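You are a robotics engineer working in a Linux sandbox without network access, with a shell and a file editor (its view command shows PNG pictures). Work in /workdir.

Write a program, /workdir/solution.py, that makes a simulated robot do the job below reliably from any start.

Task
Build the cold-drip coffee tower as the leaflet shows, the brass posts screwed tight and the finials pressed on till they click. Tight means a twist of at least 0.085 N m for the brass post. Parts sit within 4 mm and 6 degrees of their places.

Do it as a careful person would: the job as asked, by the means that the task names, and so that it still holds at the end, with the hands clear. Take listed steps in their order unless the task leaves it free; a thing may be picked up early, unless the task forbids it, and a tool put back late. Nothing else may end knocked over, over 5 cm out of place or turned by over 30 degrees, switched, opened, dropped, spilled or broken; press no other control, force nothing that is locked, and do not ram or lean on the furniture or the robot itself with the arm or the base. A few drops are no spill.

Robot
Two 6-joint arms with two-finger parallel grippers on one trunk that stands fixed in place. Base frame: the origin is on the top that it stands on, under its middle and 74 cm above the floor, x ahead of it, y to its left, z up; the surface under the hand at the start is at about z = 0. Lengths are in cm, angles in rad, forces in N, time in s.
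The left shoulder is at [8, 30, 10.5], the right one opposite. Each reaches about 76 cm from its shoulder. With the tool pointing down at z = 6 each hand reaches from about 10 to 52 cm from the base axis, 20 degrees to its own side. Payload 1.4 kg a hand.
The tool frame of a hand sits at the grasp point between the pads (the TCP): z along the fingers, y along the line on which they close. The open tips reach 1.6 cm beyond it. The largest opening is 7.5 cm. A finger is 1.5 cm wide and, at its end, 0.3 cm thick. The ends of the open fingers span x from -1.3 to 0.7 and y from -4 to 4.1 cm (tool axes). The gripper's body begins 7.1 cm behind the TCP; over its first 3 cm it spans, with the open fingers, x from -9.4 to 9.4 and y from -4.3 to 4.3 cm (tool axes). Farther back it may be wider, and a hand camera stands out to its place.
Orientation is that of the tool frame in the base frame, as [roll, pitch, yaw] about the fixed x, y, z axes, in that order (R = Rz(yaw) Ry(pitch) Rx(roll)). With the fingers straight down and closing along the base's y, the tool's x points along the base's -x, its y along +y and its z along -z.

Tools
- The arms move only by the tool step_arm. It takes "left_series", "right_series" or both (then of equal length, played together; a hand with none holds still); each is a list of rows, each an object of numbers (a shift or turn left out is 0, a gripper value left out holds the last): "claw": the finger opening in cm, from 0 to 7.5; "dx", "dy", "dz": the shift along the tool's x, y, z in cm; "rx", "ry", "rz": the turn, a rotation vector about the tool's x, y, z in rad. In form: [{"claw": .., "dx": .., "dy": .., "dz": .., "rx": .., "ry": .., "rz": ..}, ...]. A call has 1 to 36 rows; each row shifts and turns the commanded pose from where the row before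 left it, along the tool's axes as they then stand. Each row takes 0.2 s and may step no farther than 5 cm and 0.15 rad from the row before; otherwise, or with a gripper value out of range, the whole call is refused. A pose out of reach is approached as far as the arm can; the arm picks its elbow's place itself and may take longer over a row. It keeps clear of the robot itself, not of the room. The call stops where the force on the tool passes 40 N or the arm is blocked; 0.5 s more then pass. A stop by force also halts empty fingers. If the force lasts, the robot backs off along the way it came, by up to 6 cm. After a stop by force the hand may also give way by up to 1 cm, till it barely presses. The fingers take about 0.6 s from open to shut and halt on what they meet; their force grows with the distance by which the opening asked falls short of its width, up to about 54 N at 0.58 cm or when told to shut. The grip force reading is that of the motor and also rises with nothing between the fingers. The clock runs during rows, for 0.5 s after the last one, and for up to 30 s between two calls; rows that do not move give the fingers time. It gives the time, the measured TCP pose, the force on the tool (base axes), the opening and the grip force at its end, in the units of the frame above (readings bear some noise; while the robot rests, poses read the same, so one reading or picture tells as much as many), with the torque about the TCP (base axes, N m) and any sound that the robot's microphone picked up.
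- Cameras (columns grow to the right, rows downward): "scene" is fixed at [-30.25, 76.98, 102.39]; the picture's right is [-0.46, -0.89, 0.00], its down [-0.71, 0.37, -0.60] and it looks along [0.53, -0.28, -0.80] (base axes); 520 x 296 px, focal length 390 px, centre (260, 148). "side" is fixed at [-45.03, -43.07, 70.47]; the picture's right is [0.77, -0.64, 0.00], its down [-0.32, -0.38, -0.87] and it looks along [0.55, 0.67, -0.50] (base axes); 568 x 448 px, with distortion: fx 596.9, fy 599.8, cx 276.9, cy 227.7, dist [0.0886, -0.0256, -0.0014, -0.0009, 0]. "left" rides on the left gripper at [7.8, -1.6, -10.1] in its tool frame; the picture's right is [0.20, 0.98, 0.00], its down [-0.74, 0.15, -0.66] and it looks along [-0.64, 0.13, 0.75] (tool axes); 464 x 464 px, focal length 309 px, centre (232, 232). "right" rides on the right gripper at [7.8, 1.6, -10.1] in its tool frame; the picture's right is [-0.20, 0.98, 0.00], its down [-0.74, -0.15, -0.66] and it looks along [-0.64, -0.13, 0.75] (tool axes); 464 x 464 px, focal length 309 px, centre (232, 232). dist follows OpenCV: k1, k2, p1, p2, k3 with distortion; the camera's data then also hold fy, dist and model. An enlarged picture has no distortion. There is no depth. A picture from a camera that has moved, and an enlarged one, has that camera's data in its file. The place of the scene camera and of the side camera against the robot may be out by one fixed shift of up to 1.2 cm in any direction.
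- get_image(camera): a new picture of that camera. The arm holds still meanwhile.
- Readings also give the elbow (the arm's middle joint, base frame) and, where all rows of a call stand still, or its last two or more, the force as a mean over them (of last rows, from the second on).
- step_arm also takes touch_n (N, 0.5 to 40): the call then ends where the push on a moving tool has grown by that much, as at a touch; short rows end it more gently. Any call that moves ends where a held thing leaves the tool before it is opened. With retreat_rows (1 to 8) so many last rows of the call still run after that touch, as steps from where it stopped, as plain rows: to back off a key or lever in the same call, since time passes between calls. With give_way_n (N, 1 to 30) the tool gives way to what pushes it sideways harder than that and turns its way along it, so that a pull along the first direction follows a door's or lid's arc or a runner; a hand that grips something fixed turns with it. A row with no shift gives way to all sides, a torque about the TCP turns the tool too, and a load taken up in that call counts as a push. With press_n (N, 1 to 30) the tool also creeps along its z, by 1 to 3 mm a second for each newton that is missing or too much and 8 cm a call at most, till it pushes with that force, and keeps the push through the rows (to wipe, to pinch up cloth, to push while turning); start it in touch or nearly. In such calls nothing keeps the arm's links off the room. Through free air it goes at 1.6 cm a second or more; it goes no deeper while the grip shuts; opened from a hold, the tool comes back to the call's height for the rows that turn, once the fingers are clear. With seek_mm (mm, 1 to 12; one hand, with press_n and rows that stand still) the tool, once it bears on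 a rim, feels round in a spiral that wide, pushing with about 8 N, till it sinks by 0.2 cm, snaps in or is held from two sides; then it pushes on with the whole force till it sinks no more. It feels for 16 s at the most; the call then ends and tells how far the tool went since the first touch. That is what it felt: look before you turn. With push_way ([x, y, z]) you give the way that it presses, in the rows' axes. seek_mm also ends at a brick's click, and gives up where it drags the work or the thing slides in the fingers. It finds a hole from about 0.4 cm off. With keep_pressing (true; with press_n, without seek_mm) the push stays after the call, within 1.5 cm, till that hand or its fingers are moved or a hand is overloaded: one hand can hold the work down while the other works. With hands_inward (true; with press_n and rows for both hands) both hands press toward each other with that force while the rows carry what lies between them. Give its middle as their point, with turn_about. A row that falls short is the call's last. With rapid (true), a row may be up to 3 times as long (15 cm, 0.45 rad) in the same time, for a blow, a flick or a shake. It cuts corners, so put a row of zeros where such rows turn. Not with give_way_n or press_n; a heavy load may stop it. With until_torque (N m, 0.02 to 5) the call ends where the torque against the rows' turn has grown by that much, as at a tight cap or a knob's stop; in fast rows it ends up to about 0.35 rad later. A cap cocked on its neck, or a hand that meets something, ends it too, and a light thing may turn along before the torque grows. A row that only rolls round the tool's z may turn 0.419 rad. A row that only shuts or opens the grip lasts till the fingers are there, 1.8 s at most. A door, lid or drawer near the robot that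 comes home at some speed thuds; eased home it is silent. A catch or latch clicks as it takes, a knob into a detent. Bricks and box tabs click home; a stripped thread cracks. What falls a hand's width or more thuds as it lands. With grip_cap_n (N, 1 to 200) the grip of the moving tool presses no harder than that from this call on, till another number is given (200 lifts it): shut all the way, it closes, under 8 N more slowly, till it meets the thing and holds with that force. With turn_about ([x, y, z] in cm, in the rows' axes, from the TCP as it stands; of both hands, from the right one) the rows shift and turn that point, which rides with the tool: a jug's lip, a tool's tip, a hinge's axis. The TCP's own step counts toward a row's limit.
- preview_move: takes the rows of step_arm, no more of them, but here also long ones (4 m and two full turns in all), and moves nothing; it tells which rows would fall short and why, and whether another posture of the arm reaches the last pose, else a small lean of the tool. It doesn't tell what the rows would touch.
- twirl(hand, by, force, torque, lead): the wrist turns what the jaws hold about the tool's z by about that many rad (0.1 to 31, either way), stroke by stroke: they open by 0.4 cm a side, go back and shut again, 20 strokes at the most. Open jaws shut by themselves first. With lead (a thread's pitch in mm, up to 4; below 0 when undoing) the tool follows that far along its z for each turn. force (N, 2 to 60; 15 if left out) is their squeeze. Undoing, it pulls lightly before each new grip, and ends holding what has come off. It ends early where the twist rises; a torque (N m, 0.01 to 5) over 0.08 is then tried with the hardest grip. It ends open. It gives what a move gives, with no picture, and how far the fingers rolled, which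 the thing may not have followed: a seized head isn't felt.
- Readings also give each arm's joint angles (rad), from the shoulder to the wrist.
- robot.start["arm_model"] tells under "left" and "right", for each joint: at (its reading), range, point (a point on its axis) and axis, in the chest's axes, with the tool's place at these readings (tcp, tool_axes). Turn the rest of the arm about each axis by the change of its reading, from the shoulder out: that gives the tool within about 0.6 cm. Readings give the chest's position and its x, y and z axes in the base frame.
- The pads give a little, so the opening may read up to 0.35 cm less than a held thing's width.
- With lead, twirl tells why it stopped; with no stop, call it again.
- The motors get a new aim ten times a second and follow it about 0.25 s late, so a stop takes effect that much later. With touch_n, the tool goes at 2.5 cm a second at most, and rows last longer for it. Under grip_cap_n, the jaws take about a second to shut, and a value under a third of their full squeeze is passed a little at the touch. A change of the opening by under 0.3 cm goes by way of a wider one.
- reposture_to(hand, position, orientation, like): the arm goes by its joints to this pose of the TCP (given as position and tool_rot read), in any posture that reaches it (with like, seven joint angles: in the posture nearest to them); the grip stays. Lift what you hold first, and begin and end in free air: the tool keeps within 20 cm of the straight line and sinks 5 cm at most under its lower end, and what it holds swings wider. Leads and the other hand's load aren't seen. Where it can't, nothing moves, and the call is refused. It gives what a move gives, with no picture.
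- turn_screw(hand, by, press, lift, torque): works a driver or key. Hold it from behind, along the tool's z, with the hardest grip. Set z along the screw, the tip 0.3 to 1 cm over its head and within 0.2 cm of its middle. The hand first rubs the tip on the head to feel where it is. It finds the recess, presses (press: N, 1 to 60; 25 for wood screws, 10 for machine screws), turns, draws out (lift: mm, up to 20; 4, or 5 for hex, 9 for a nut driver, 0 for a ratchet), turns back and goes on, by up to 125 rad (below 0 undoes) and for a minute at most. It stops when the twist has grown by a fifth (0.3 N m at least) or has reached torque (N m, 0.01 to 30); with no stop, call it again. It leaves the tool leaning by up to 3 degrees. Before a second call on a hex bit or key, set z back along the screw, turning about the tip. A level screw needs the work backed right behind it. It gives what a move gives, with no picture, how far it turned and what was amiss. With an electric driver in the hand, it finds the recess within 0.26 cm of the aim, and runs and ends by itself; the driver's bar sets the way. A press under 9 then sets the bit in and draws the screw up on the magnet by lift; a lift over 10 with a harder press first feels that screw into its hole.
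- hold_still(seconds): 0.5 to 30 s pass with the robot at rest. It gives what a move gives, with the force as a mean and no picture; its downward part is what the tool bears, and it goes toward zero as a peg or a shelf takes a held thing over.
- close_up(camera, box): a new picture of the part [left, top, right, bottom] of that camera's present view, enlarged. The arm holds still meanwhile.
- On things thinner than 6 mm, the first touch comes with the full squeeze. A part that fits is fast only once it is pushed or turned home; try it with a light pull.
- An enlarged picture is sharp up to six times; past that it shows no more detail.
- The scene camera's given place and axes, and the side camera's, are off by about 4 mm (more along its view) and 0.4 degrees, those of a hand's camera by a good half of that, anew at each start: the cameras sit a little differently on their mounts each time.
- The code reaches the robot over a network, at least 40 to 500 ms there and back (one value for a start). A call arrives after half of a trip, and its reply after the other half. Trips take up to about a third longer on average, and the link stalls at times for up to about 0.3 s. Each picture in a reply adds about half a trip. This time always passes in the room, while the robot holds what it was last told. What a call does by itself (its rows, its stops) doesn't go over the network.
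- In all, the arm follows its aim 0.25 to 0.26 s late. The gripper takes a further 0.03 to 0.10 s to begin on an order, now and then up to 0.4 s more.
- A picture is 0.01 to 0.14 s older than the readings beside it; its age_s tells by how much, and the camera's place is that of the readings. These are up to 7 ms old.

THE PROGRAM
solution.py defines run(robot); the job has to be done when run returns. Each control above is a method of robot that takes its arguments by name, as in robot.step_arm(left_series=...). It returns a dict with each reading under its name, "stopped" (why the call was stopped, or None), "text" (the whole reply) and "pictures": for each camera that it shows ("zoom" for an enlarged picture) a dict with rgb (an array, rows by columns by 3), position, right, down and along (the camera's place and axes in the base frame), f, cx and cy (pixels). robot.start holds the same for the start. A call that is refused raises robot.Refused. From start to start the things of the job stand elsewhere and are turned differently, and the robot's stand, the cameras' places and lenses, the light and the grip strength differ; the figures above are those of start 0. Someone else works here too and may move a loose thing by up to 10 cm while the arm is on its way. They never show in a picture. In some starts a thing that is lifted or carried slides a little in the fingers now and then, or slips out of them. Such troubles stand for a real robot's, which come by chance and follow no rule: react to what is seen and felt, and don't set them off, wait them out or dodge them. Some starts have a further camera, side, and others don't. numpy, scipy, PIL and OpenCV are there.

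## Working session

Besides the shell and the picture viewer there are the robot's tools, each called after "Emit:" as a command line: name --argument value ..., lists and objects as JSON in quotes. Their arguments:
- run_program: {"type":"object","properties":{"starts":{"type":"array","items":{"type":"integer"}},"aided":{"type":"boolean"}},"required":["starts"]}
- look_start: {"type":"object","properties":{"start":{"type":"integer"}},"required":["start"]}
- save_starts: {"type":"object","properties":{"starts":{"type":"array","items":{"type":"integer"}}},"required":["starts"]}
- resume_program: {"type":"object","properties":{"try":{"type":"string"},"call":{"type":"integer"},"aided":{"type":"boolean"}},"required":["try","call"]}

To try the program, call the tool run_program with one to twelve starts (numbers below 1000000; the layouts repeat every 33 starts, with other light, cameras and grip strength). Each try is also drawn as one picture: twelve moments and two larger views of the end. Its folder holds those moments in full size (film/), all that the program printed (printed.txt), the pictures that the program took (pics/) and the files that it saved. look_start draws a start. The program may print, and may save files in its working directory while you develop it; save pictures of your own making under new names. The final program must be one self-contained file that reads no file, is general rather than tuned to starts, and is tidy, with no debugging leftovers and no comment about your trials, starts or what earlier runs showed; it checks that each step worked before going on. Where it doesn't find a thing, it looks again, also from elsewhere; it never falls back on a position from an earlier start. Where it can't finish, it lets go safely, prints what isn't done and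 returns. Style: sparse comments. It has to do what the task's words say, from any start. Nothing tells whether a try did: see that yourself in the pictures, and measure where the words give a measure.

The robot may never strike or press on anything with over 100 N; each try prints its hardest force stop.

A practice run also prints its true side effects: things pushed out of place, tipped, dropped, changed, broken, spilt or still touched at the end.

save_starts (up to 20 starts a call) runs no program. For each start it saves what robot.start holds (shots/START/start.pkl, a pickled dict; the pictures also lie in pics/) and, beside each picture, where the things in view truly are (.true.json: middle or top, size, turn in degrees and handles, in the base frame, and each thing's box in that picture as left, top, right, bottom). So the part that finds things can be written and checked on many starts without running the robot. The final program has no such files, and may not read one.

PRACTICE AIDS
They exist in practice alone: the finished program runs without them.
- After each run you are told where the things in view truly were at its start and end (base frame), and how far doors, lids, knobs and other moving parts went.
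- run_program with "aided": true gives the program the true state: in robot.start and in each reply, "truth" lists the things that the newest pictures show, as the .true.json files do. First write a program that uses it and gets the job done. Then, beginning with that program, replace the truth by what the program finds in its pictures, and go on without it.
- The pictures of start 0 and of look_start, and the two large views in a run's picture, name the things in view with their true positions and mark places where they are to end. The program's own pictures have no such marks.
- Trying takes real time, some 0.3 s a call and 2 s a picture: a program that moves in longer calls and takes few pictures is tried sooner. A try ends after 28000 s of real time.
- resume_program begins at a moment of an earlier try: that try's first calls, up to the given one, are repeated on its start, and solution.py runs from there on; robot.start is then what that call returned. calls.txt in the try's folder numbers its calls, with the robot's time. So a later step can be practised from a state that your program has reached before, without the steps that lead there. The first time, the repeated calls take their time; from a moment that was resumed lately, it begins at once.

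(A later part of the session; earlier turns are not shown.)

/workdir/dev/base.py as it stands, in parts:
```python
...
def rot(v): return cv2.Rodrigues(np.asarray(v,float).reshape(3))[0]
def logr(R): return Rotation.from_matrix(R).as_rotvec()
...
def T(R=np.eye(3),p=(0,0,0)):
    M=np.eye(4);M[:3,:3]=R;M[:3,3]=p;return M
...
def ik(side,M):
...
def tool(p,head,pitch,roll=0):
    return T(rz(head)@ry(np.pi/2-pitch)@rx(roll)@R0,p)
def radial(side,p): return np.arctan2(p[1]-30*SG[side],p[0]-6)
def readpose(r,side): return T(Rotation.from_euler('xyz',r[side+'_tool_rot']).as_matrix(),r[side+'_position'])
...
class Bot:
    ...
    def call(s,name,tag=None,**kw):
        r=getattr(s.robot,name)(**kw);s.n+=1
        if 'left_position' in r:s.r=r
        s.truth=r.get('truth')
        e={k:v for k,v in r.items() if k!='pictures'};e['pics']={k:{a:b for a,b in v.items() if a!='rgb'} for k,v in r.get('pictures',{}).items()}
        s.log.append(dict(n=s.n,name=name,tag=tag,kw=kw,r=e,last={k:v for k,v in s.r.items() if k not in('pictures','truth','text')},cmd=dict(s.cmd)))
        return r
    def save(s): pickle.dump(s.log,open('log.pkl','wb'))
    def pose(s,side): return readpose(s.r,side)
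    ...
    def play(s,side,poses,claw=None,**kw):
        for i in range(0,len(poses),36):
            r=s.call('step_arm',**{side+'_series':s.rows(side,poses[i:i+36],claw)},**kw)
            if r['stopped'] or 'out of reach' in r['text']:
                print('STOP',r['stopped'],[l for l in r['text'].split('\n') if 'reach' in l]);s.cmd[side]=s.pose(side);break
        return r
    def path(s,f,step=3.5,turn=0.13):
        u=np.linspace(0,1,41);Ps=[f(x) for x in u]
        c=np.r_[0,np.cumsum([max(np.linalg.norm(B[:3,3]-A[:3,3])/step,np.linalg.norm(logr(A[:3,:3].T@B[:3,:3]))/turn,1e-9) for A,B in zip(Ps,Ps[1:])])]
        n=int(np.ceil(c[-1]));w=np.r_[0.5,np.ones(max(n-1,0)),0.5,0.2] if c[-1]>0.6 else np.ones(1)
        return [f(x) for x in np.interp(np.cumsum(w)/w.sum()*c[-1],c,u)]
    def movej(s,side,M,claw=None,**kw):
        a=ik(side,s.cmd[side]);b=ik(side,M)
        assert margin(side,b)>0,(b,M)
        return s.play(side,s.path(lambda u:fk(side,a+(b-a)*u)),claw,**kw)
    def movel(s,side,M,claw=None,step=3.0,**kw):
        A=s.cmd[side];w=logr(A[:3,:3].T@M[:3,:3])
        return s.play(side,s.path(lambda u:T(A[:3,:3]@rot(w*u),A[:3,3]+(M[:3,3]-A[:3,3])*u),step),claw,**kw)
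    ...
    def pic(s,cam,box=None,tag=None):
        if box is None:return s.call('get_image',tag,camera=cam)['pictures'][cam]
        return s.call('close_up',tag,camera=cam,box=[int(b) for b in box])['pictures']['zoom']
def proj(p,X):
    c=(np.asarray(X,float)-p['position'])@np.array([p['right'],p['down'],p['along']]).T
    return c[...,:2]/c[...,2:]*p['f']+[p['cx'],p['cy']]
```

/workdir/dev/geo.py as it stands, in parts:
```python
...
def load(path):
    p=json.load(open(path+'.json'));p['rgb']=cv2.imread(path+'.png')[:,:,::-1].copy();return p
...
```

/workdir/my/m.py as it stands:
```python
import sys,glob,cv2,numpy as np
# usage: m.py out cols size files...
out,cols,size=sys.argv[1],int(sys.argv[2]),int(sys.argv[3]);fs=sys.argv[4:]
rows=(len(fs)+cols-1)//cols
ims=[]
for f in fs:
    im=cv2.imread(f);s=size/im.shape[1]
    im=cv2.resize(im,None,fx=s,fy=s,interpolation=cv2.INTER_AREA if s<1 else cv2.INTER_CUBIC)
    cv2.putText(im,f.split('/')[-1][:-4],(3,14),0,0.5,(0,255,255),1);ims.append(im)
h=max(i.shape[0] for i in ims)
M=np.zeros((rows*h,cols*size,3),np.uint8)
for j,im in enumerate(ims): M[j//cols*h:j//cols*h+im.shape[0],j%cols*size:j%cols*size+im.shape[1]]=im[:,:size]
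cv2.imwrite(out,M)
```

View /workdir/my/a.png

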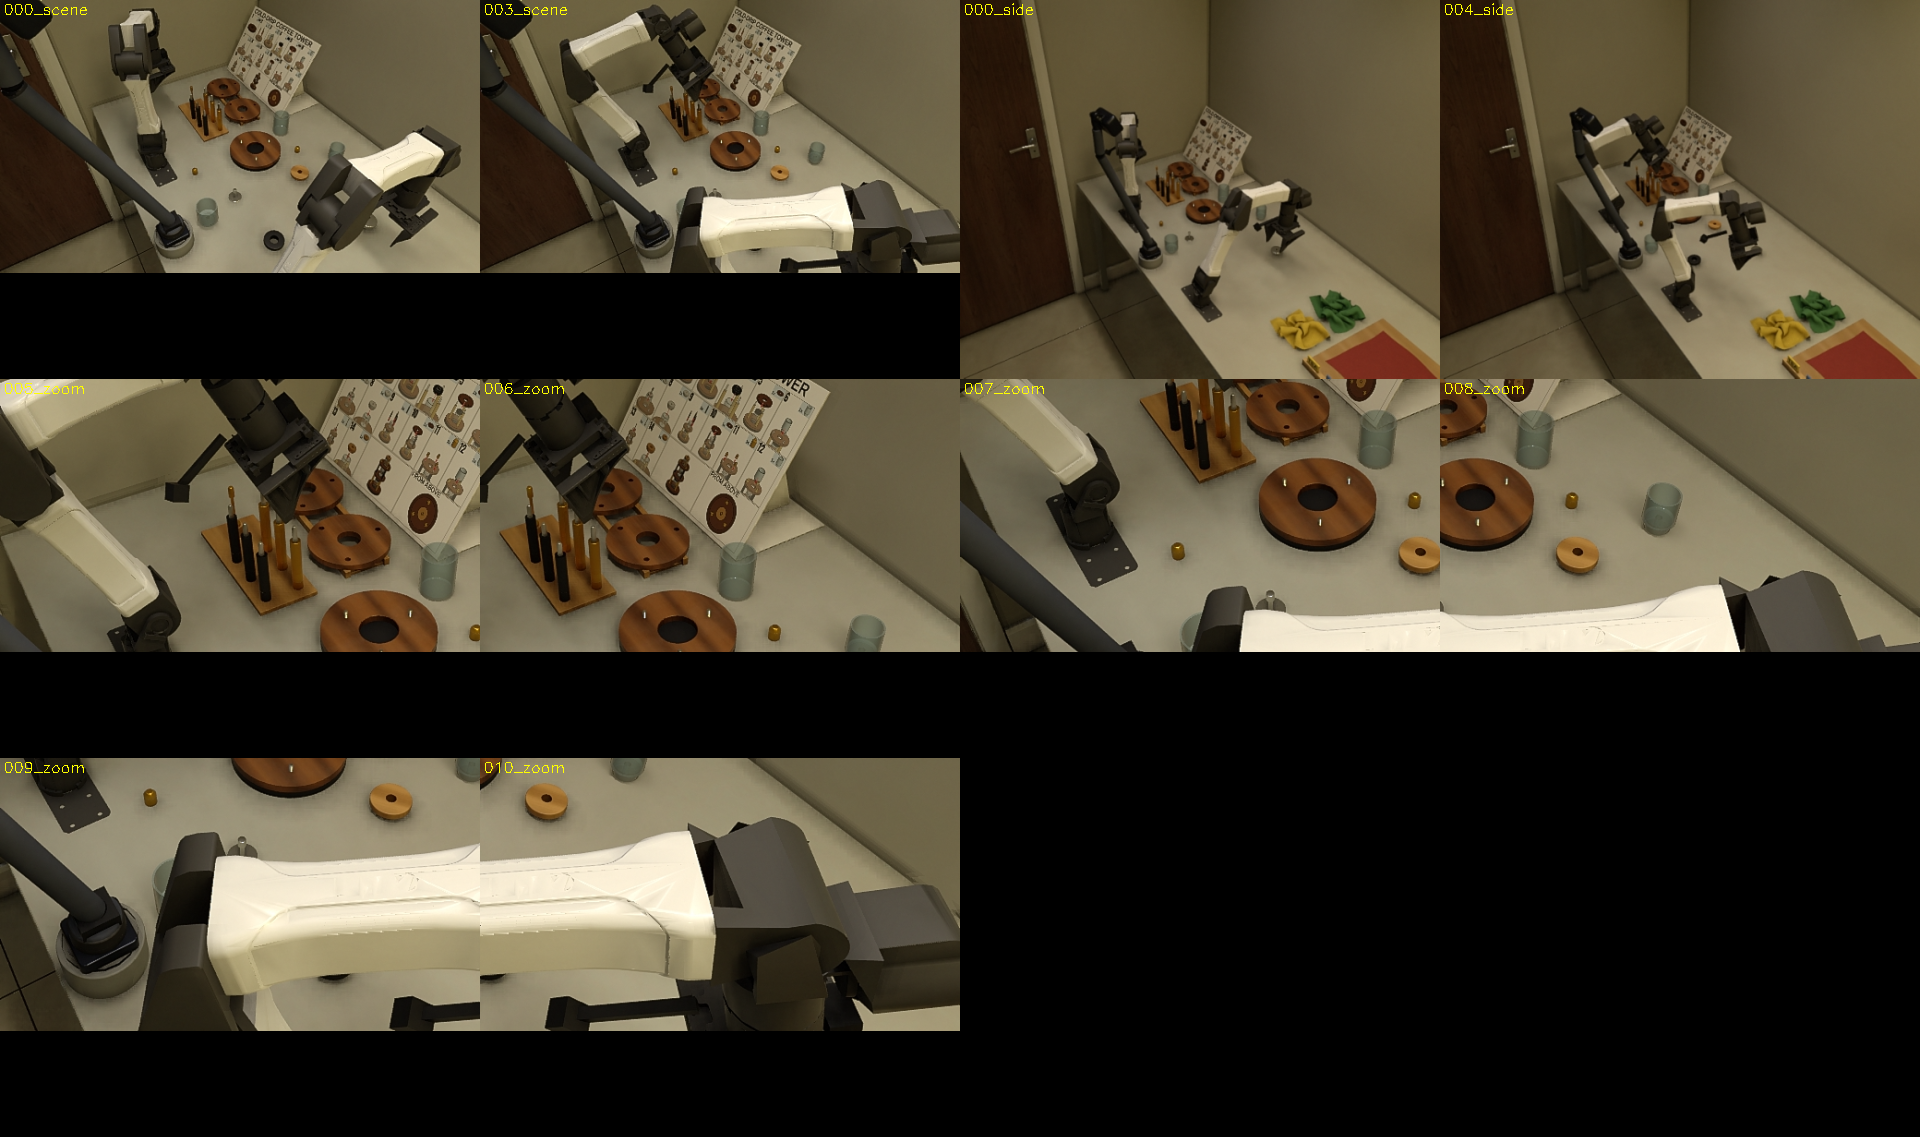

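View /workdir/my/b.png

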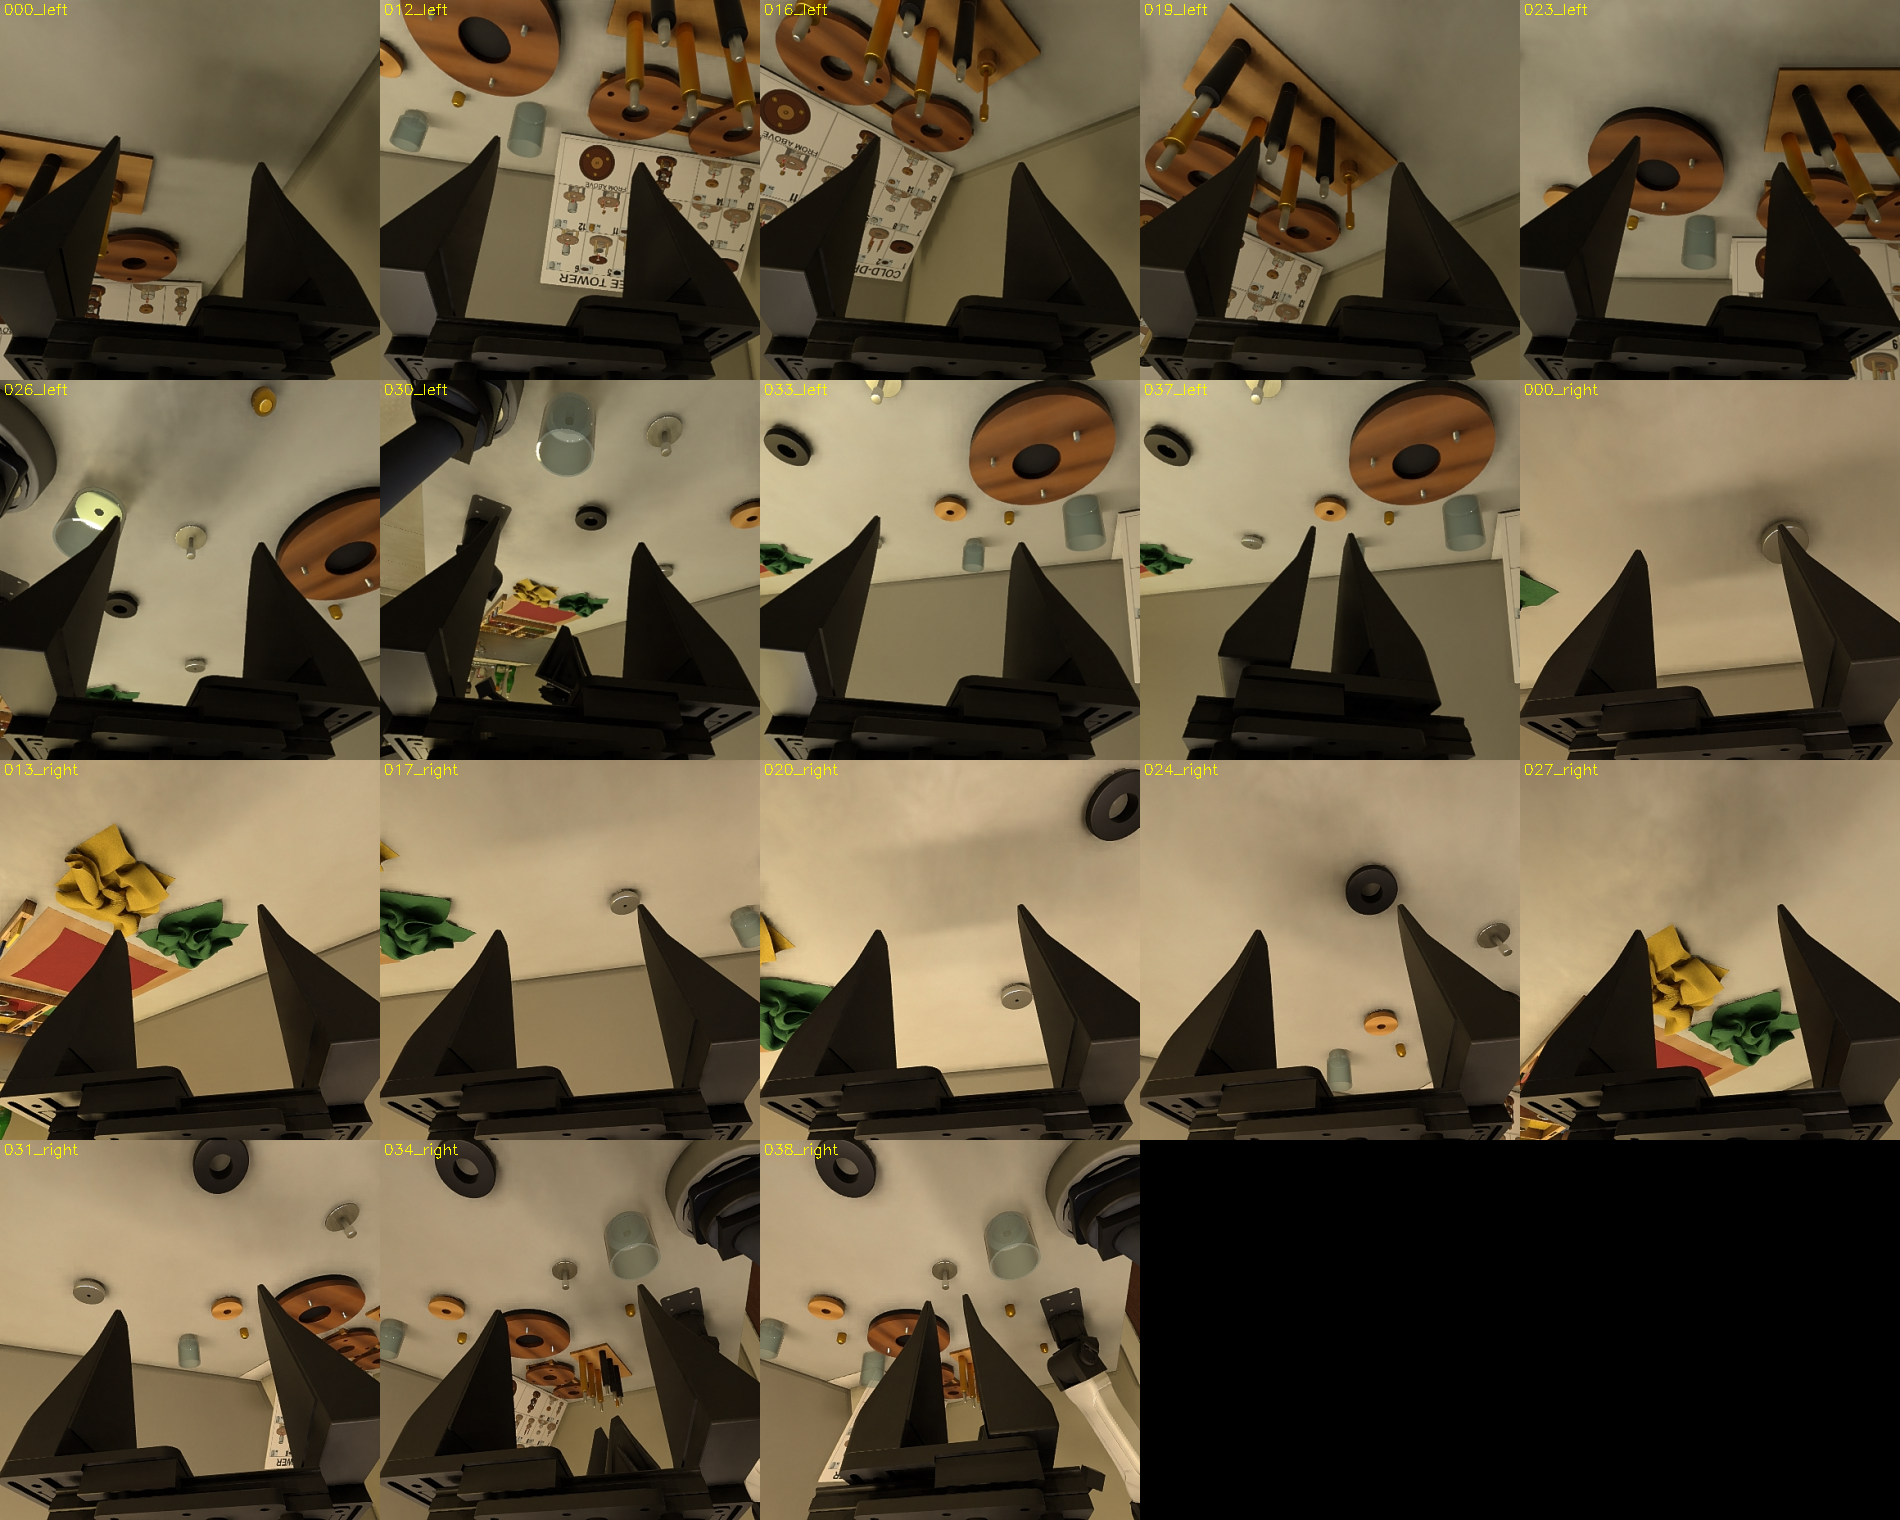

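```bash
cd /workdir; cat dev/tour2.py; cat dev/tour3.py | head -40; cat > my/fr.py <<'E'
import sys;sys.path.insert(0,'/workdir/dev')
from base import *
L=pickle.load(open(sys.argv[1]+'/log.pkl','rb'));s=sys.argv[2];prev=None
for e in L:
    if e['name']!='step_arm':continue
    c=ik(s,e['cmd'][s]);r=ik(s,readpose(e['last'],s))
    if prev is not None: print(e['n'],'dcmd',np.round((c-prev)*1000).astype(int),'cmd-read',np.round((c-r)*1000,1),'F',e['last'][s+'_contact_force'])
    prev=c
E
python my/fr.py runs/008_start0 left | head -70
```

```text
def run(robot):
    b=Bot(robot)
    t0=time.time()
    M=tool([20,48,35],0.9,1.0);b.movej('left',tool(b.pose('left')[:3,3]+[0,0,12],0,0.6));b.movej('left',M)
    pic=robot.start['pictures']['side']
    seen=set()
    for t in robot.start['truth']:
        if t['name'] in seen: continue
        seen.add(t['name'])
        X=np.array(t['centre'])
        c=(X-pic['position'])@np.array([pic['right'],pic['down'],pic['along']]).T
        x=c[:2]/c[2];r2=x@x;x=x*(1+pic['dist'][0]*r2+pic['dist'][1]*r2*r2)
        u,v=x*[pic['f'],pic['fy']]+[pic['cx'],pic['cy']]
        u=np.clip(u,47,568-47);v=np.clip(v,37,448-37)
        b.pic('side',[u-47,v-37,u+47,v+37],tag=t['name'])
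    b.save()
    print(t0,time.time())
def run(robot):
    b=Bot(robot)
    pic=robot.start['pictures']['side'];cam=np.array(pic['position'])
    side='right'
    b.movej(side,tool([36,-30,30],0,0.7))
    def zoom(X,rad,tag):
        c=(X-pic['position'])@np.array([pic['right'],pic['down'],pic['along']]).T
        x=c[:2]/c[2];r2=x@x;x=x*(1+pic['dist'][0]*r2+pic['dist'][1]*r2*r2)
        u,v=x*[pic['f'],pic['fy']]+[pic['cx'],pic['cy']];h=rad*597/c[2];w=h*568/448
        u=np.clip(u,w,568-w);v=np.clip(v,h,448-h)
        b.pic('side',[u-w,v-h,u+w,v+h],tag=tag)
    for ax,sg in((1,1),(1,-1),(0,1),(0,-1)):
        best=None
        for p in [np.array([x,y,z]) for x in(20,26,32,38) for y in(-2,4,10) for z in(24,30,36)]:
            d=(p-cam)/np.linalg.norm(p-cam)*sg;e=np.cross(d,[0,0,1]);e/=np.linalg.norm(e);f=np.cross(d,e)
            for a in np.arange(0,6.28,0.2):
                z=e*np.cos(a)+f*np.sin(a)
                R=np.c_[np.cross(d,z),d,z] if ax==1 else np.c_[d,np.cross(z,d),z]
                m=margin(side,ik(side,T(R,p)))
                if z[2]<0.2 and (best is None or m>best[0]): best=(m,T(R,p))
        print(ax,sg,best[0],best[1][:3,3])
        if best[0]<0.05: continue
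        b.movej(side,best[1])
        for claw in(7.5,1.7):
            b.play(side,[b.cmd[side]]*4,claw=claw)
            M=b.pose(side)
            zoom(M[:3,3]-M[:3,2]*12,17,f'g{ax}{sg}');zoom(M[:3,3]-M[:3,2]*3,7,f'f{ax}{sg}')
    b.movej(side,tool([36,-22,16],0,0.1))
    for claw in(7.5,5.8,4.8,3.2,1.7,0.9,0):
        b.call('step_arm',left_series=[{'claw':claw}]*5,right_series=[{'claw':claw}]*5)
        print(claw,b.r['left_width'],b.r['left_finger_force'],b.r['right_width'])
        b.pic('right',tag='own');b.pic('left',tag='own')
    b.save()
2 dcmd [0 0 0 0 0 0] cmd-read [ 0.3 -0.5  1.1 -0.6 -0.   0.3] F [0.6, 1.1, -0.3]
3 dcmd [0 0 0 0 0 0] cmd-read [ 0.3 -0.5  1.1 -0.6 -0.   0.3] F [-0.1, 0.5, -0.7]
6 dcmd [0 0 0 0 0 0] cmd-read [ 0.3 -0.5  1.1 -0.6 -0.   0.3] F [-0.9, -0.4, 0.0]
9 dcmd [0 0 0 0 0 0] cmd-read [ 0.3 -0.5  1.1 -0.6 -0.   0.3] F [-0.4, -0.2, 0.3]
10 dcmd [0 0 0 0 0 0] cmd-read [ 0.3 -0.5  1.1 -0.6 -0.   0.3] F [-0.4, -0.4, 0.4]
13 dcmd [0 0 0 0 0 0] cmd-read [ 0.3 -0.5  1.1 -0.6 -0.   0.3] F [-0.1, -0.2, -0.2]
16 dcmd [0 0 0 0 0 0] cmd-read [ 0.3 -0.5  1.1 -0.6 -0.   0.3] F [0.4, -0.7, -0.4]
17 dcmd [0 0 0 0 0 0] cmd-read [ 0.3 -0.5  1.1 -0.6 -0.   0.3] F [0.8, -0.6, -1.4]
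20 dcmd [0 0 0 0 0 0] cmd-read [ 0.3 -0.5  1.6 -1.  -0.   0.3] F [0.1, -0.3, 0.3]
23 dcmd [0 0 0 0 0 0] cmd-read [ 0.3 -0.5  1.6 -1.  -0.   0.3] F [0.1, -0.8, 0.0]
24 dcmd [0 0 0 0 0 0] cmd-read [ 0.3 -0.5  1.6 -1.  -0.   0.3] F [-0.4, -0.3, -0.4]
27 dcmd [0 0 0 0 0 0] cmd-read [ 0.3 -0.5  1.6 -1.  -0.   0.3] F [-0.7, -0.3, -0.8]
30 dcmd [0 0 0 0 0 0] cmd-read [ 0.3 -0.5  1.6 -1.  -0.   0.3] F [0.5, -0.4, 0.3]
31 dcmd [0 0 0 0 0 0] cmd-read [ 0.3 -0.5  1.6 -1.  -0.   0.3] F [0.2, -1.0, -0.5]
34 dcmd [0 0 0 0 0 0] cmd-read [ 0.3  1.5 -1.1  1.6 -0.   0.3] F [0.2, 0.4, 0.2]
37 dcmd [0 0 0 0 0 0] cmd-read [ 0.5  1.5 -1.1  1.6 -0.   0.5] F [0.1, 0.7, -0.2]
40 dcmd [0 0 0 0 0 0] cmd-read [ 0.5  1.5 -0.6  1.1 -0.   0.5] F [-0.2, 0.0, -0.3]
43 dcmd [0 0 0 0 0 0] cmd-read [ 0.5  1.5 -0.6  1.1 -0.   0.5] F [-0.1, -0.4, -0.1]
46 dcmd [0 0 0 0 0 0] cmd-read [ 0.5  1.5 -0.6  1.1 -0.   0.5] F [0.0, 0.8, 0.0]
49 dcmd [0 0 0 0 0 0] cmd-read [ 0.5  1.   0.   0.9 -0.   0.5] F [0.6, 0.6, 0.2]
```

```bash
cd /workdir; python my/fr.py runs/005_start0 left | head -40; python my/fr.py runs/006_start0 left | head -50; python my/fr.py runs/009_start1 left | head -50
```

```text
4 dcmd [   0 -243  276  -33    0    0] cmd-read [ -1.3  -4.    6.7 -11.7   1.6   4. ] F [3.2, 0.6, 2.1]
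7 dcmd [-252  214 -195  -19    0  464] cmd-read [ 1.9  5.9 -4.9 -7.   3.3 15.6] F [-2.4, 0.9, -0.1]
11 dcmd [ 252 -586  310  -73    0 -464] cmd-read [ -1.4  -3.3   1.9 -12.6   1.4 -14.2] F [2.8, 0.7, 2.8]
14 dcmd [ 129  385 -593   35  -30 -385] cmd-read [ 3.4  6.9 -7.5 13.1 -8.7 -9.6] F [-3.7, -2.2, -3.9]
17 dcmd [ 377  499 -272   35   30  385] cmd-read [0.1 3.1 0.2 6.  7.8 9.9] F [-2.4, -2.4, -1.4]
20 dcmd [  87  218 -412   20    0    0] cmd-read [  1.2  44.5 -81.5  28.6   3.4   4.7] F [-3.5, -4.2, -1.2]
23 dcmd [ 262 -770  992  -48    0    0] cmd-read [ 0.7 -4.2 -0.9 -8.7  0.2  5.7] F [1.8, 3.3, 2.9]
28 dcmd [   0 -479  419   60    0    0] cmd-read [ 0.1 -4.1  1.4  5.9 -1.6 11.8] F [1.3, 1.4, 2.6]
32 dcmd [-1134   328   -42   -24     0     0] cmd-read [-2.8  1.3  1.1 -9.4  6.5 -6.4] F [-2.5, 1.0, -2.2]
35 dcmd [-436  227 -208  -19    0    0] cmd-read [-0.9 -0.1  1.7 -8.6  6.5 -7.1] F [-2.9, 3.1, -2.7]
39 dcmd [   0  420 -658   63    0    0] cmd-read [ 1.2 -1.9  7.   5.4  6.  -2.1] F [-4.4, 2.1, -2.4]
43 dcmd [   0 -733 1013 -193    0    0] cmd-read [ -0.5  -0.5   3.7 -10.5   3.9  -3.8] F [0.8, 0.2, -0.2]
48 dcmd [-471   76  -70   -6    0    0] cmd-read [-3.  -0.8 -5.  -4.5  5.1 -6. ] F [-0.9, 2.5, -2.4]
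52 dcmd [-264  150 -184  122    0 -299] cmd-read [ -1.9   3.9  -3.9  12.    5.4 -14.9] F [-1.0, 3.7, -2.5]
2 dcmd [-1107  -152   -21    38    -7 -1011] cmd-read [  2.9  -3.4  -3.   12.2   4.1 -12.6] F [-0.1, 0.8, -0.3]
11 dcmd [0 0 0 0 0 0] cmd-read [ 3.9 -4.1 -1.9 10.9  2.  -4.2] F [0.0, 1.1, 0.0]
14 dcmd [611   0   0   0   0   0] cmd-read [-0.5  2.5 -2.3  3.6 -7.1  4.2] F [-1.2, -1.6, -2.3]
17 dcmd [  0 135 137  77   0   0] cmd-read [-2.6  3.8  2.5  9.6  5.6 -0.6] F [0.1, 0.0, 1.8]
20 dcmd [-785    0    0    0    0    0] cmd-read [ 2.9  5.7 -1.9  6.2  3.6 -3.9] F [-1.1, 0.8, -0.5]
23 dcmd [-785    0    0    0    0    0] cmd-read [-2.   6.  -7.5 -3.4  4.6 -5.4] F [-0.4, 2.1, -2.5]
26 dcmd [-262 -135 -137  -77    0    0] cmd-read [  8.   -7.3   0.5 -11.3  -3.4   2.3] F [0.3, -0.3, -2.0]
29 dcmd [611   0   0   0   0   0] cmd-read [ 12.4  -0.6   1.3   6.1 -12.8  16.8] F [0.1, -1.4, 0.9]
32 dcmd [0 0 0 0 0 0] cmd-read [ 11.4  -0.3   1.5   5.5 -11.8  14. ] F [-1.3, 0.4, -2.1]Traceback (most recent call last):
  File "/workdir/my/fr.py", line 5, in <module>
    if e['name']!='step_arm':continue
       ~^^^^^^^^
TypeError: tuple indices must be integers or slices, not str
```

```bash
cd /workdir; cat > dev/exp1.py <<'E'
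def settle(b,s,M,n=6,tol=0.04,show=True):
    for i in range(n):
        P=b.pose(s);e=M[:3,3]-P[:3,3];w=logr(M[:3,:3]@P[:3,:3].T)
        if show: print('  settle',i,np.round(e*10,1),np.round(np.degrees(w),2))
        if np.linalg.norm(e)<tol: break
        C=b.cmd[s];b.play(s,[T(rot(w)@C[:3,:3],C[:3,3]+e)])
def short(r): return ' | '.join(l for l in r['text'].split('\n') if not l.startswith(('right_','chest','left_joint','left_elbow')))
def zoom(b,cam,X,rad,tag=None):
    p=b.pic(cam);u=proj(p,X);h=rad*p['f']/np.linalg.norm(np.array(p['position'])-X);H,W=p['rgb'].shape[:2];w=h*W/H
    u=np.clip(u,[w,h],[W-w,H-h]);return b.pic(cam,[u[0]-w,u[1]-h,u[0]+w,u[1]+h],tag)
def near(b,X,name):
    c=[t for t in b.truth if t['name']==name];return min(c,key=lambda t:np.linalg.norm(np.array(t['centre'][:2])-X[:2]))
def run(robot):
    b=Bot(robot);s='left'
    P=np.array([20.3,44.8,0.8]);h=radial(s,P)
    b.movej(s,tool([34,32,15.5],0,0));b.movej(s,tool(P+[0,0,15],h,0),claw=3.2);settle(b,s,tool(P+[0,0,15],h,0))
    b.pic(s);print(near(b,P,'brass post'))
    b.movel(s,tool(P+[0,0,8],h,0));settle(b,s,tool(P+[0,0,8],h,0));b.pic(s)
    r=b.play(s,[b.cmd[s]]*5,claw=0);print(short(r));b.pic(s);print(near(b,P,'brass post'))
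    r=b.movel(s,tool(P+[0,0,12],h,0),step=1);print(short(r));zoom(b,'side',P+[0,0,3],5);print(near(b,P,'brass post'))
    S=np.array([36.47-2.75,37.05-4.76,3.55]);h=radial(s,S)
    M=tool(S+[0,0,8+0.8],h,0)
    b.movej(s,tool([28,38,15],h,0));b.movej(s,tool(S+[0,0,11],h,0));b.movel(s,M);settle(b,s,M)
    for i in range(2):
        b.pic(s);t=near(b,S,'brass post');print(t,b.pose(s)[:3,3])
        M[:2,3]+=S[:2]-t['centre'][:2];settle(b,s,M)
    zoom(b,s,S+[0,0,1],4);zoom(b,'side',S+[0,0,3],5);print(near(b,S,'brass post'))
    M[2,3]-=2.0
    r=b.movel(s,M,step=0.25,touch_n=3);print(short(r));zoom(b,'side',S+[0,0,3],5);print(near(b,S,'brass post'))
    b.save()
    r=b.call('step_arm',left_series=[{}]*5,press_n=5,seek_mm=4);print(short(r));zoom(b,'side',S+[0,0,3],5);print(near(b,S,'brass post'))
    for i in range(4):
        r=b.call('twirl',hand=s,by=6.28,force=15,torque=0.12,lead=1);print(short(r));zoom(b,'side',S+[0,0,3],5);print(near(b,S,'brass post'))
    b.save()
E
cat dev/base.py dev/exp1.py > solution.py
```

```text
(no output)
```

Emit:
run_program --starts '[0]' --aided true

```text
start 0: the program ran to its end; ended at 101 s after 67 calls; force stops 0; side effects: none; picture: runs/010_start0/film.png
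truly, at the start (base frame, cm): tall glass beaker middle [45.0, 17.7, 3.7], turned -52.0 degrees; beaker collar middle [9.2, 7.0, 0.9], turned -1.0 degrees; narrow coffee glass middle [24.2, -3.6, 3.3], turned 74.0 degrees; stemmed steel filter middle [36.9, -0.5, 1.9], turned -89.0 degrees; steel drip spreader middle [26.6, 19.1, 0.9], turned -132.0 degrees; wide water glass middle [34.6, 8.7, 3.6], turned -28.0 degrees; wooden water lid middle [20.7, 29.1, 0.9], turned 51.0 degrees; brass drip valve middle [13.1, 60.9, 5.8], turned -75.0 degrees; round deck middle [36.1, 60.1, 1.9], turned -111.0 degrees; round deck middle [42.1, 76.0, 1.9], turned -111.0 degrees; black post middle [14.9, 43.3, 6.3], turned -75.0 degrees; black post middle [13.5, 48.6, 6.3], turned -75.0 degrees; black post middle [12.1, 53.9, 6.3], turned -75.0 degrees; brass post middle [20.3, 44.8, 6.7], turned -75.0 degrees; brass finial middle [35.5, 25.3, 1.1], turned -102.0 degrees; brass post middle [18.9, 50.1, 6.7], turned -75.0 degrees
truly, at the end (base frame, cm): tall glass beaker middle [45.0, 17.7, 3.7], turned -52.0 degrees; beaker collar middle [9.2, 7.0, 0.9], turned -1.0 degrees; narrow coffee glass middle [24.2, -3.6, 3.3], turned 74.0 degrees; stemmed steel filter middle [36.9, -0.5, 1.9], turned -89.0 degrees; steel drip spreader middle [26.6, 19.1, 0.9], turned -132.0 degrees; wide water glass middle [34.6, 8.7, 3.6], turned -28.0 degrees; wooden water lid middle [20.7, 29.1, 0.9], turned 51.0 degrees; brass drip valve middle [13.0, 60.9, 5.8], turned -75.0 degrees; round deck middle [36.1, 60.1, 1.9], turned -111.0 degrees; round deck middle [42.1, 76.0, 1.9], turned -111.0 degrees; black post middle [14.9, 43.3, 6.3], turned -75.0 degrees; black post middle [13.5, 48.6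, 6.3], turned -75.0 degrees; black post middle [12.0, 53.9, 6.3], turned -75.0 degrees; brass post middle [37.3, 37.8, 3.3], turned 147.0 degrees; brass finial middle [35.5, 25.3, 1.1], turned -102.0 degrees; brass post middle [18.9, 50.1, 6.7], turned -75.0 degrees
 got
{'name': 'brass post', 'centre': [33.4, 32.3, 9.5], 'size': [1.7, 1.7, 11.8], 'yaw': -116.0, 'tilt': 1, 'foot_top_z': [3.6, 15.4]}
time_s: 68.3 | left_position: [33.42, 32.11, 11.41] | left_tool_rot: [3.122, -0.012, -3.068] | left_contact_force: [3.8, 0.3, 6.1] | left_mean force: [0.22, -0.01, 5.76] | left_wrist_torque: [0.06, 0.0, 0.05] | left_width: 1.59 | left_finger_force: 53.6 | left joints allow a turn about the tool's z of: [2.094, -2.094] | the left tool went since the first touch: [0.04, -0.07, 0.01]
{'name': 'brass post', 'centre': [33.4, 32.3, 9.5], 'size': [1.7, 1.7, 11.8], 'yaw': -117.0, 'tilt': 3, 'foot_top_z': [3.6, 15.5]}
time_s: 90.8 | left_position: [33.5, 31.96, 10.97] | left_tool_rot: [3.127, 0.002, -1.618] | left_contact_force: [1.3, 0.4, 1.9] | left_mean force: [0.99, -0.18, 0.56] | left_wrist_torque: [0.04, 0.03, 0.0] | left_width: 0.0 | left_finger_force: 0.2 | fingers rolled: 1.745 | strokes: 2 | stopped: the grip shut on nothing
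{'name': 'brass post', 'centre': [37.3, 37.8, 3.3], 'size': [1.7, 1.7, 11.8], 'yaw': 147.0, 'tilt': 90, 'foot_top_z': [2.2, 4.3]}
time_s: 93.7 | left_position: [33.5, 31.96, 10.97] | left_tool_rot: [3.127, 0.002, -1.618] | left_contact_force: [1.5, -1.2, 0.6] | left_mean force: [1.14, -0.19, 0.47] | left_wrist_torque: [0.03, -0.01, -0.01] | left_width: 0.0 | left_finger_force: 0.0 | fingers rolled: 0.0 | strokes: 0 | stopped: the jaws are shut, and hold nothing
{'name': 'brass post', 'centre': [37.3, 37.8, 3.3], 'size': [1.7, 1.7, 11.8], 'yaw': 147.0, 'tilt': 90, 'foot_top_z': [2.2, 4.3]}
time_s: 96.7 | left_position: [33.49, 31.97, 10.96] | left_tool_rot: [3.127, 0.002, -1.618] | left_contact_force: [0.9, -1.2, 0.5] | left_mean force: [0.86, -0.19, 0.26] | left_wrist_torque: [0.02, 0.01, 0.02] | left_width: 0.0 | left_finger_force: 0.0 | fingers rolled: 0.0 | strokes: 0 | stopped: the jaws are shut, and hold nothing
{'name': 'brass post', 'centre': [37.3, 37.8, 3.3], 'size': [1.7, 1.7, 11.8], 'yaw': 147.0, 'tilt': 90, 'foot_top_z': [2.2, 4.3]}
time_s: 99.7 | left_position: [33.49, 31.97, 10.96] | left_tool_rot: [3.127, 0.002, -1.618] | left_contact_force: [0.4, 0.1, 0.8] | left_mean force: [0.91, -0.02, 0.42] | left_wrist_torque: [0.01, -0.02, 0.05] | left_width: 0.0 | left_finger_force: 0.0 | fingers rolled: 0.0 | strokes: 0 | stopped: the jaws are shut, and hold nothing
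{'name': 'brass post', 'centre': [37.3, 37.8, 3.3], 'size': [1.7, 1.7, 11.8], 'yaw': 147.0, 'tilt': 90, 'foot_top_z': [2.2, 4.3]}
```

```bash
cd /workdir; head -c 6000 runs/010_start0/printed.txt; cat runs/010_start0/calls.txt | cut -c1-110 | tail -36;  python my/m.py my/a.png 4 420 $(ls runs/010_start0/pics/*_{left,zoom}.png | sort | sed -n 2,13p)
```

```text
  settle 0 [-0.4  0.3 -0.8] [-0.06 -0.23  0.52]
  settle 1 [1.1 0.1 0. ] [ 0.14 -0.26 -0.  ]
  settle 2 [ 1.4 -0.1 -0.2] [ 0.1  -0.22 -0.12]
  settle 3 [0.1 0.5 0.5] [ 0.02 -0.15 -0.12]
  settle 4 [-0.5  0.2  0.8] [ 0.02  0.27 -0.17]
  settle 5 [-0.6  0.4  0.5] [ 0.02  0.27 -0.17]
{'name': 'brass post', 'centre': [20.3, 44.8, 6.7], 'size': [1.7, 1.7, 11.8], 'yaw': -75.0, 'tilt': 0, 'foot_top_z': [0.8, 12.6]}
  settle 0 [ 1.6  2.  -1.4] [ 0.43 -0.29 -0.  ]
  settle 1 [-0.7  0.2  1.1] [-0.02  0.15  0.17]
  settle 2 [-0.5 -1.   1. ] [-0.15  0.09 -0.12]
  settle 3 [-0.9 -1.3  0.1] [-0.23  0.34 -0.12]
  settle 4 [-0.7 -0.1 -0.5] [-0.18  0.14  0.11]
  settle 5 [ 0.  -0.4 -0.5] [-0.06  0.1  -0.12]
time_s: 20.0 | left_position: [20.43, 44.68, 8.84] | left_tool_rot: [-3.136, 0.0, -2.343] | left_contact_force: [-1.3, -0.1, 0.4] | left_mean force: [-0.82, -0.6, 0.14] | left_wrist_torque: [0.01, -0.06, 0.02] | left_width: 1.59 | left_finger_force: 53.5 | left joints allow a turn about the tool's z of: [2.094, -2.094]
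{'name': 'brass post', 'centre': [20.3, 44.8, 6.7], 'size': [1.7, 1.7, 11.8], 'yaw': -75.0, 'tilt': 0, 'foot_top_z': [0.8, 12.6]}
time_s: 22.5 | left_position: [20.59, 44.85, 12.69] | left_tool_rot: [-3.138, 0.005, -2.341] | left_contact_force: [-2.1, -1.0, -4.1] | left_wrist_torque: [-0.02, -0.07, 0.0] | left_width: 1.59 | left_finger_force: 53.7 | left joints allow a turn about the tool's z of: [2.094, -2.094]
{'name': 'brass post', 'centre': [20.4, 45.0, 10.6], 'size': [1.7, 1.7, 11.8], 'yaw': -75.0, 'tilt': 0, 'foot_top_z': [4.7, 16.5]}
  settle 0 [ 1.7  0.4 -0.7] [ 0.45 -0.19  0.33]
  settle 1 [-0.1  0.4  0.3] [-0.09 -0.01  0.33]
  settle 2 [-0.3  0.3  0.3] [-0.21  0.1  -0.3 ]
  settle 3 [-0.6 -0.5  0.6] [-0.09 -0.01 -0.47]
  settle 4 [-0.6 -0.2  0.5] [-0.09 -0.01 -0.35]
  settle 5 [-0.7  0.2  0. ] [-0.09 -0.01 -0.01]
{'name': 'brass post', 'centre': [33.8, 32.5, 10.4], 'size': [1.7, 1.7, 11.8], 'yaw': -116.0, 'tilt': 1, 'foot_top_z': [4.4, 16.3]} [33.78 32.31 12.36]
  settle 0 [-1.4 -2.3 -0.1] [-0.09 -0.01  0.1 ]
  settle 1 [ 0.8 -0.9  0.2] [-0.09 -0.01  0.45]
  settle 2 [ 1.3 -0.6  0. ] [-0.1   0.11  0.45]
  settle 3 [-1.4 -0.1 -0.4] [0.19 0.24 0.22]
  settle 4 [0.1 1.1 0.3] [ 0.21  0.02 -0.35]
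  settle 5 [-0.4  0.2  0.1] [ 0.09  0.01 -0.47]
{'name': 'brass post', 'centre': [33.7, 32.2, 10.4], 'size': [1.7, 1.7, 11.8], 'yaw': -116.0, 'tilt': 1, 'foot_top_z': [4.5, 16.4]} [33.73 32.07 12.39]
  settle 0 [-0.7  1.  -0.4] [ 0.08  0.12 -0.47]
  settle 1 [-0.2  0.6 -0.1] [0.09 0.01 0.05]
  settle 2 [ 0.1 -0.6 -0.2] [0.09 0.01 0.16]
  settle 3 [ 0.1  0.2 -0.5] [0.09 0.01 0.33]
  settle 4 [0.5 0.6 0.5] [-0.08 -0.12  0.45]
  settle 5 [ 0.8 -0.6  0.3] [-0.08 -0.12  0.11]
{'name': 'brass post', 'centre': [33.6, 32.3, 10.4], 'size': [1.7, 1.7, 11.8], 'yaw': -116.0, 'tilt': 1, 'foot_top_z': [4.4, 16.3]}
STOP stopped in row 8 (left hand): the force on the tool changed by as much as was asked; the commanded pose now lies on the row's line, as far along as the tool got []
time_s: 50.3 | left_position: [33.4, 32.08, 11.43] | left_tool_rot: [3.14, -0.009, -3.065] | left_contact_force: [-4.2, -0.3, -1.6] | left_wrist_torque: [0.01, -0.04, 0.02] | left_width: 1.59 | left_finger_force: 54.2 | left joints allow a turn about the tool's z of: [2.094, -2.094] | stopped in row 8 (left hand): the force on the tool changed by as much as was asked; the commanded pose now lies on the row's line, as far along as the tool got
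{'name': 'brass post', 'centre': [33.4, 32.3, 9.5], 'size': [1.7, 1.7, 11.8], 'yaw': -116.0, 'tilt': 1, 'foot_top_z': [3.6, 15.4]}
time_s: 68.3 | left_position: [33.42, 32.11, 11.41] | left_tool_rot: [3.122, -0.012, -3.068] | left_contact_force: [3.8, 0.3, 6.1] | left_mean force: [0.22, -0.01, 5.76] | left_wrist_torque: [0.06, 0.0, 0.05] | left_width: 1.59 | left_finger_force: 53.6 | left joints allow a turn about the tool's z of: [2.094, -2.094] | the left tool went since the first touch: [0.04, -0.07, 0.01]
{'name': 'brass post', 'centre': [33.4, 32.3, 9.5], 'size': [1.7, 1.7, 11.8], 'yaw': -117.0, 'tilt': 3, 'foot_top_z': [3.6, 15.5]}
time_s: 90.8 | left_position: [33.5, 31.96, 10.97] | left_tool_rot: [3.127, 0.002, -1.618] | left_contact_force: [1.3, 0.4, 1.9] | left_mean force: [0.99, -0.18, 0.56] | left_wrist_torque: [0.04, 0.03, 0.0] | left_width: 0.0 | left_finger_force: 0.2 | fingers rolled: 1.745 | strokes: 2 | stopped: the grip shut on nothing
{'name': 'brass post', 'centre': [37.3, 37.8, 3.3], 'size': [1.7, 1.7, 11.8], 'yaw': 147.0, 'tilt': 90, 'foot_top_z': [2.2, 4.3]}
time_s: 93.7 | left_position: [33.5, 31.96, 10.97] | left_tool_rot: [3.127, 0.002, -1.618] | left_contact_force: [1.5, -1.2, 0.6] | left_mean force: [1.14, -0.19, 0.47] | left_wrist_torque: [0.03, -0.01, -0.01] | left_width: 0.0 | left_finger_force: 0.0 | fingers rolled: 0.0 | strokes: 0 | stopped: the jaws are shut, and hold nothing
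{'name': 'brass post', 'centre': [37.3, 37.8, 3.3], 'size': [1.7, 1.7, 11.8], 'yaw': 147.0, 'tilt': 90, 'foot_top_z': [2.2, 4.3]}
time_s: 96.7 | left_position: [33.49, 31.97, 10.96] | left_tool_rot: [3.127, 0.002, -1.618] | left_contact_force: [0.9, -1.2, 0.5] | left_mean force: [0.86, -0.19, 0.26] | left_wrist_torque: [0.02, 0.01, 0.02] | left_width: 0.0 | left_finger_force: 0.0 | fingers rolled: 0.0 | strokes: 0 | stopped: the jaws are shut, and hold nothing
{'name': 'brass post', 'centre': [37.3, 37.8, 3.3], 'size': [1.7, 1.7, 11.8], 'yaw': 147.0, 'tilt': 90, 'foot_top_z': [2.2, 4.3]}
time_s: 99.7 | left_position: [33.49, 31.97, 10.96] | left_tool_rot: [3.127, 0.002, -1.618] | left_contact_force: [0.4, 0.1, 0.8] | left_mean force: [0.91, -0.02, 0.42] | left_wrist_torque: [0.01, -0.02, 0.05] | left_width: 0.0 | left_finger_force: 0.0 | fingers rolled: 0.0 | strokes: 0 | stopped: the jaws are shut, and hold nothing
{'name': 'brass post', 'centre': [37.3, 37.8, 3.3], 'size': [1.7, 1.7, 11.8], 'yaw': 147.0, 'tilt': 90, 'foot_top_z': [2.2, 4.3]}
32 34.6 s get_image
33 35.7 s step_arm
34 36.7 s step_arm
35 37.6 s step_arm
36 38.5 s step_arm
37 39.5 s step_arm
38 40.4 s step_arm
39 40.7 s get_image
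40 41.7 s step_arm
41 42.7 s step_arm
42 43.7 s step_arm
43 44.6 s step_arm
44 45.6 s step_arm
45 46.6 s step_arm
46 46.8 s get_image
47 47.2 s close_up
48 47.5 s get_image
49 47.9 s close_up
50 50.3 s step_arm
51 50.5 s get_image
52 50.8 s close_up
53 68.3 s step_arm
54 68.7 s get_image
55 69.0 s close_up
56 90.8 s twirl
57 91.0 s get_image
58 91.3 s close_up
59 93.7 s twirl
60 94.0 s get_image
61 94.3 s close_up
62 96.7 s twirl
63 96.9 s get_image
64 97.3 s close_up
65 99.7 s twirl
66 100.0 s get_image
67 100.3 s close_up
```

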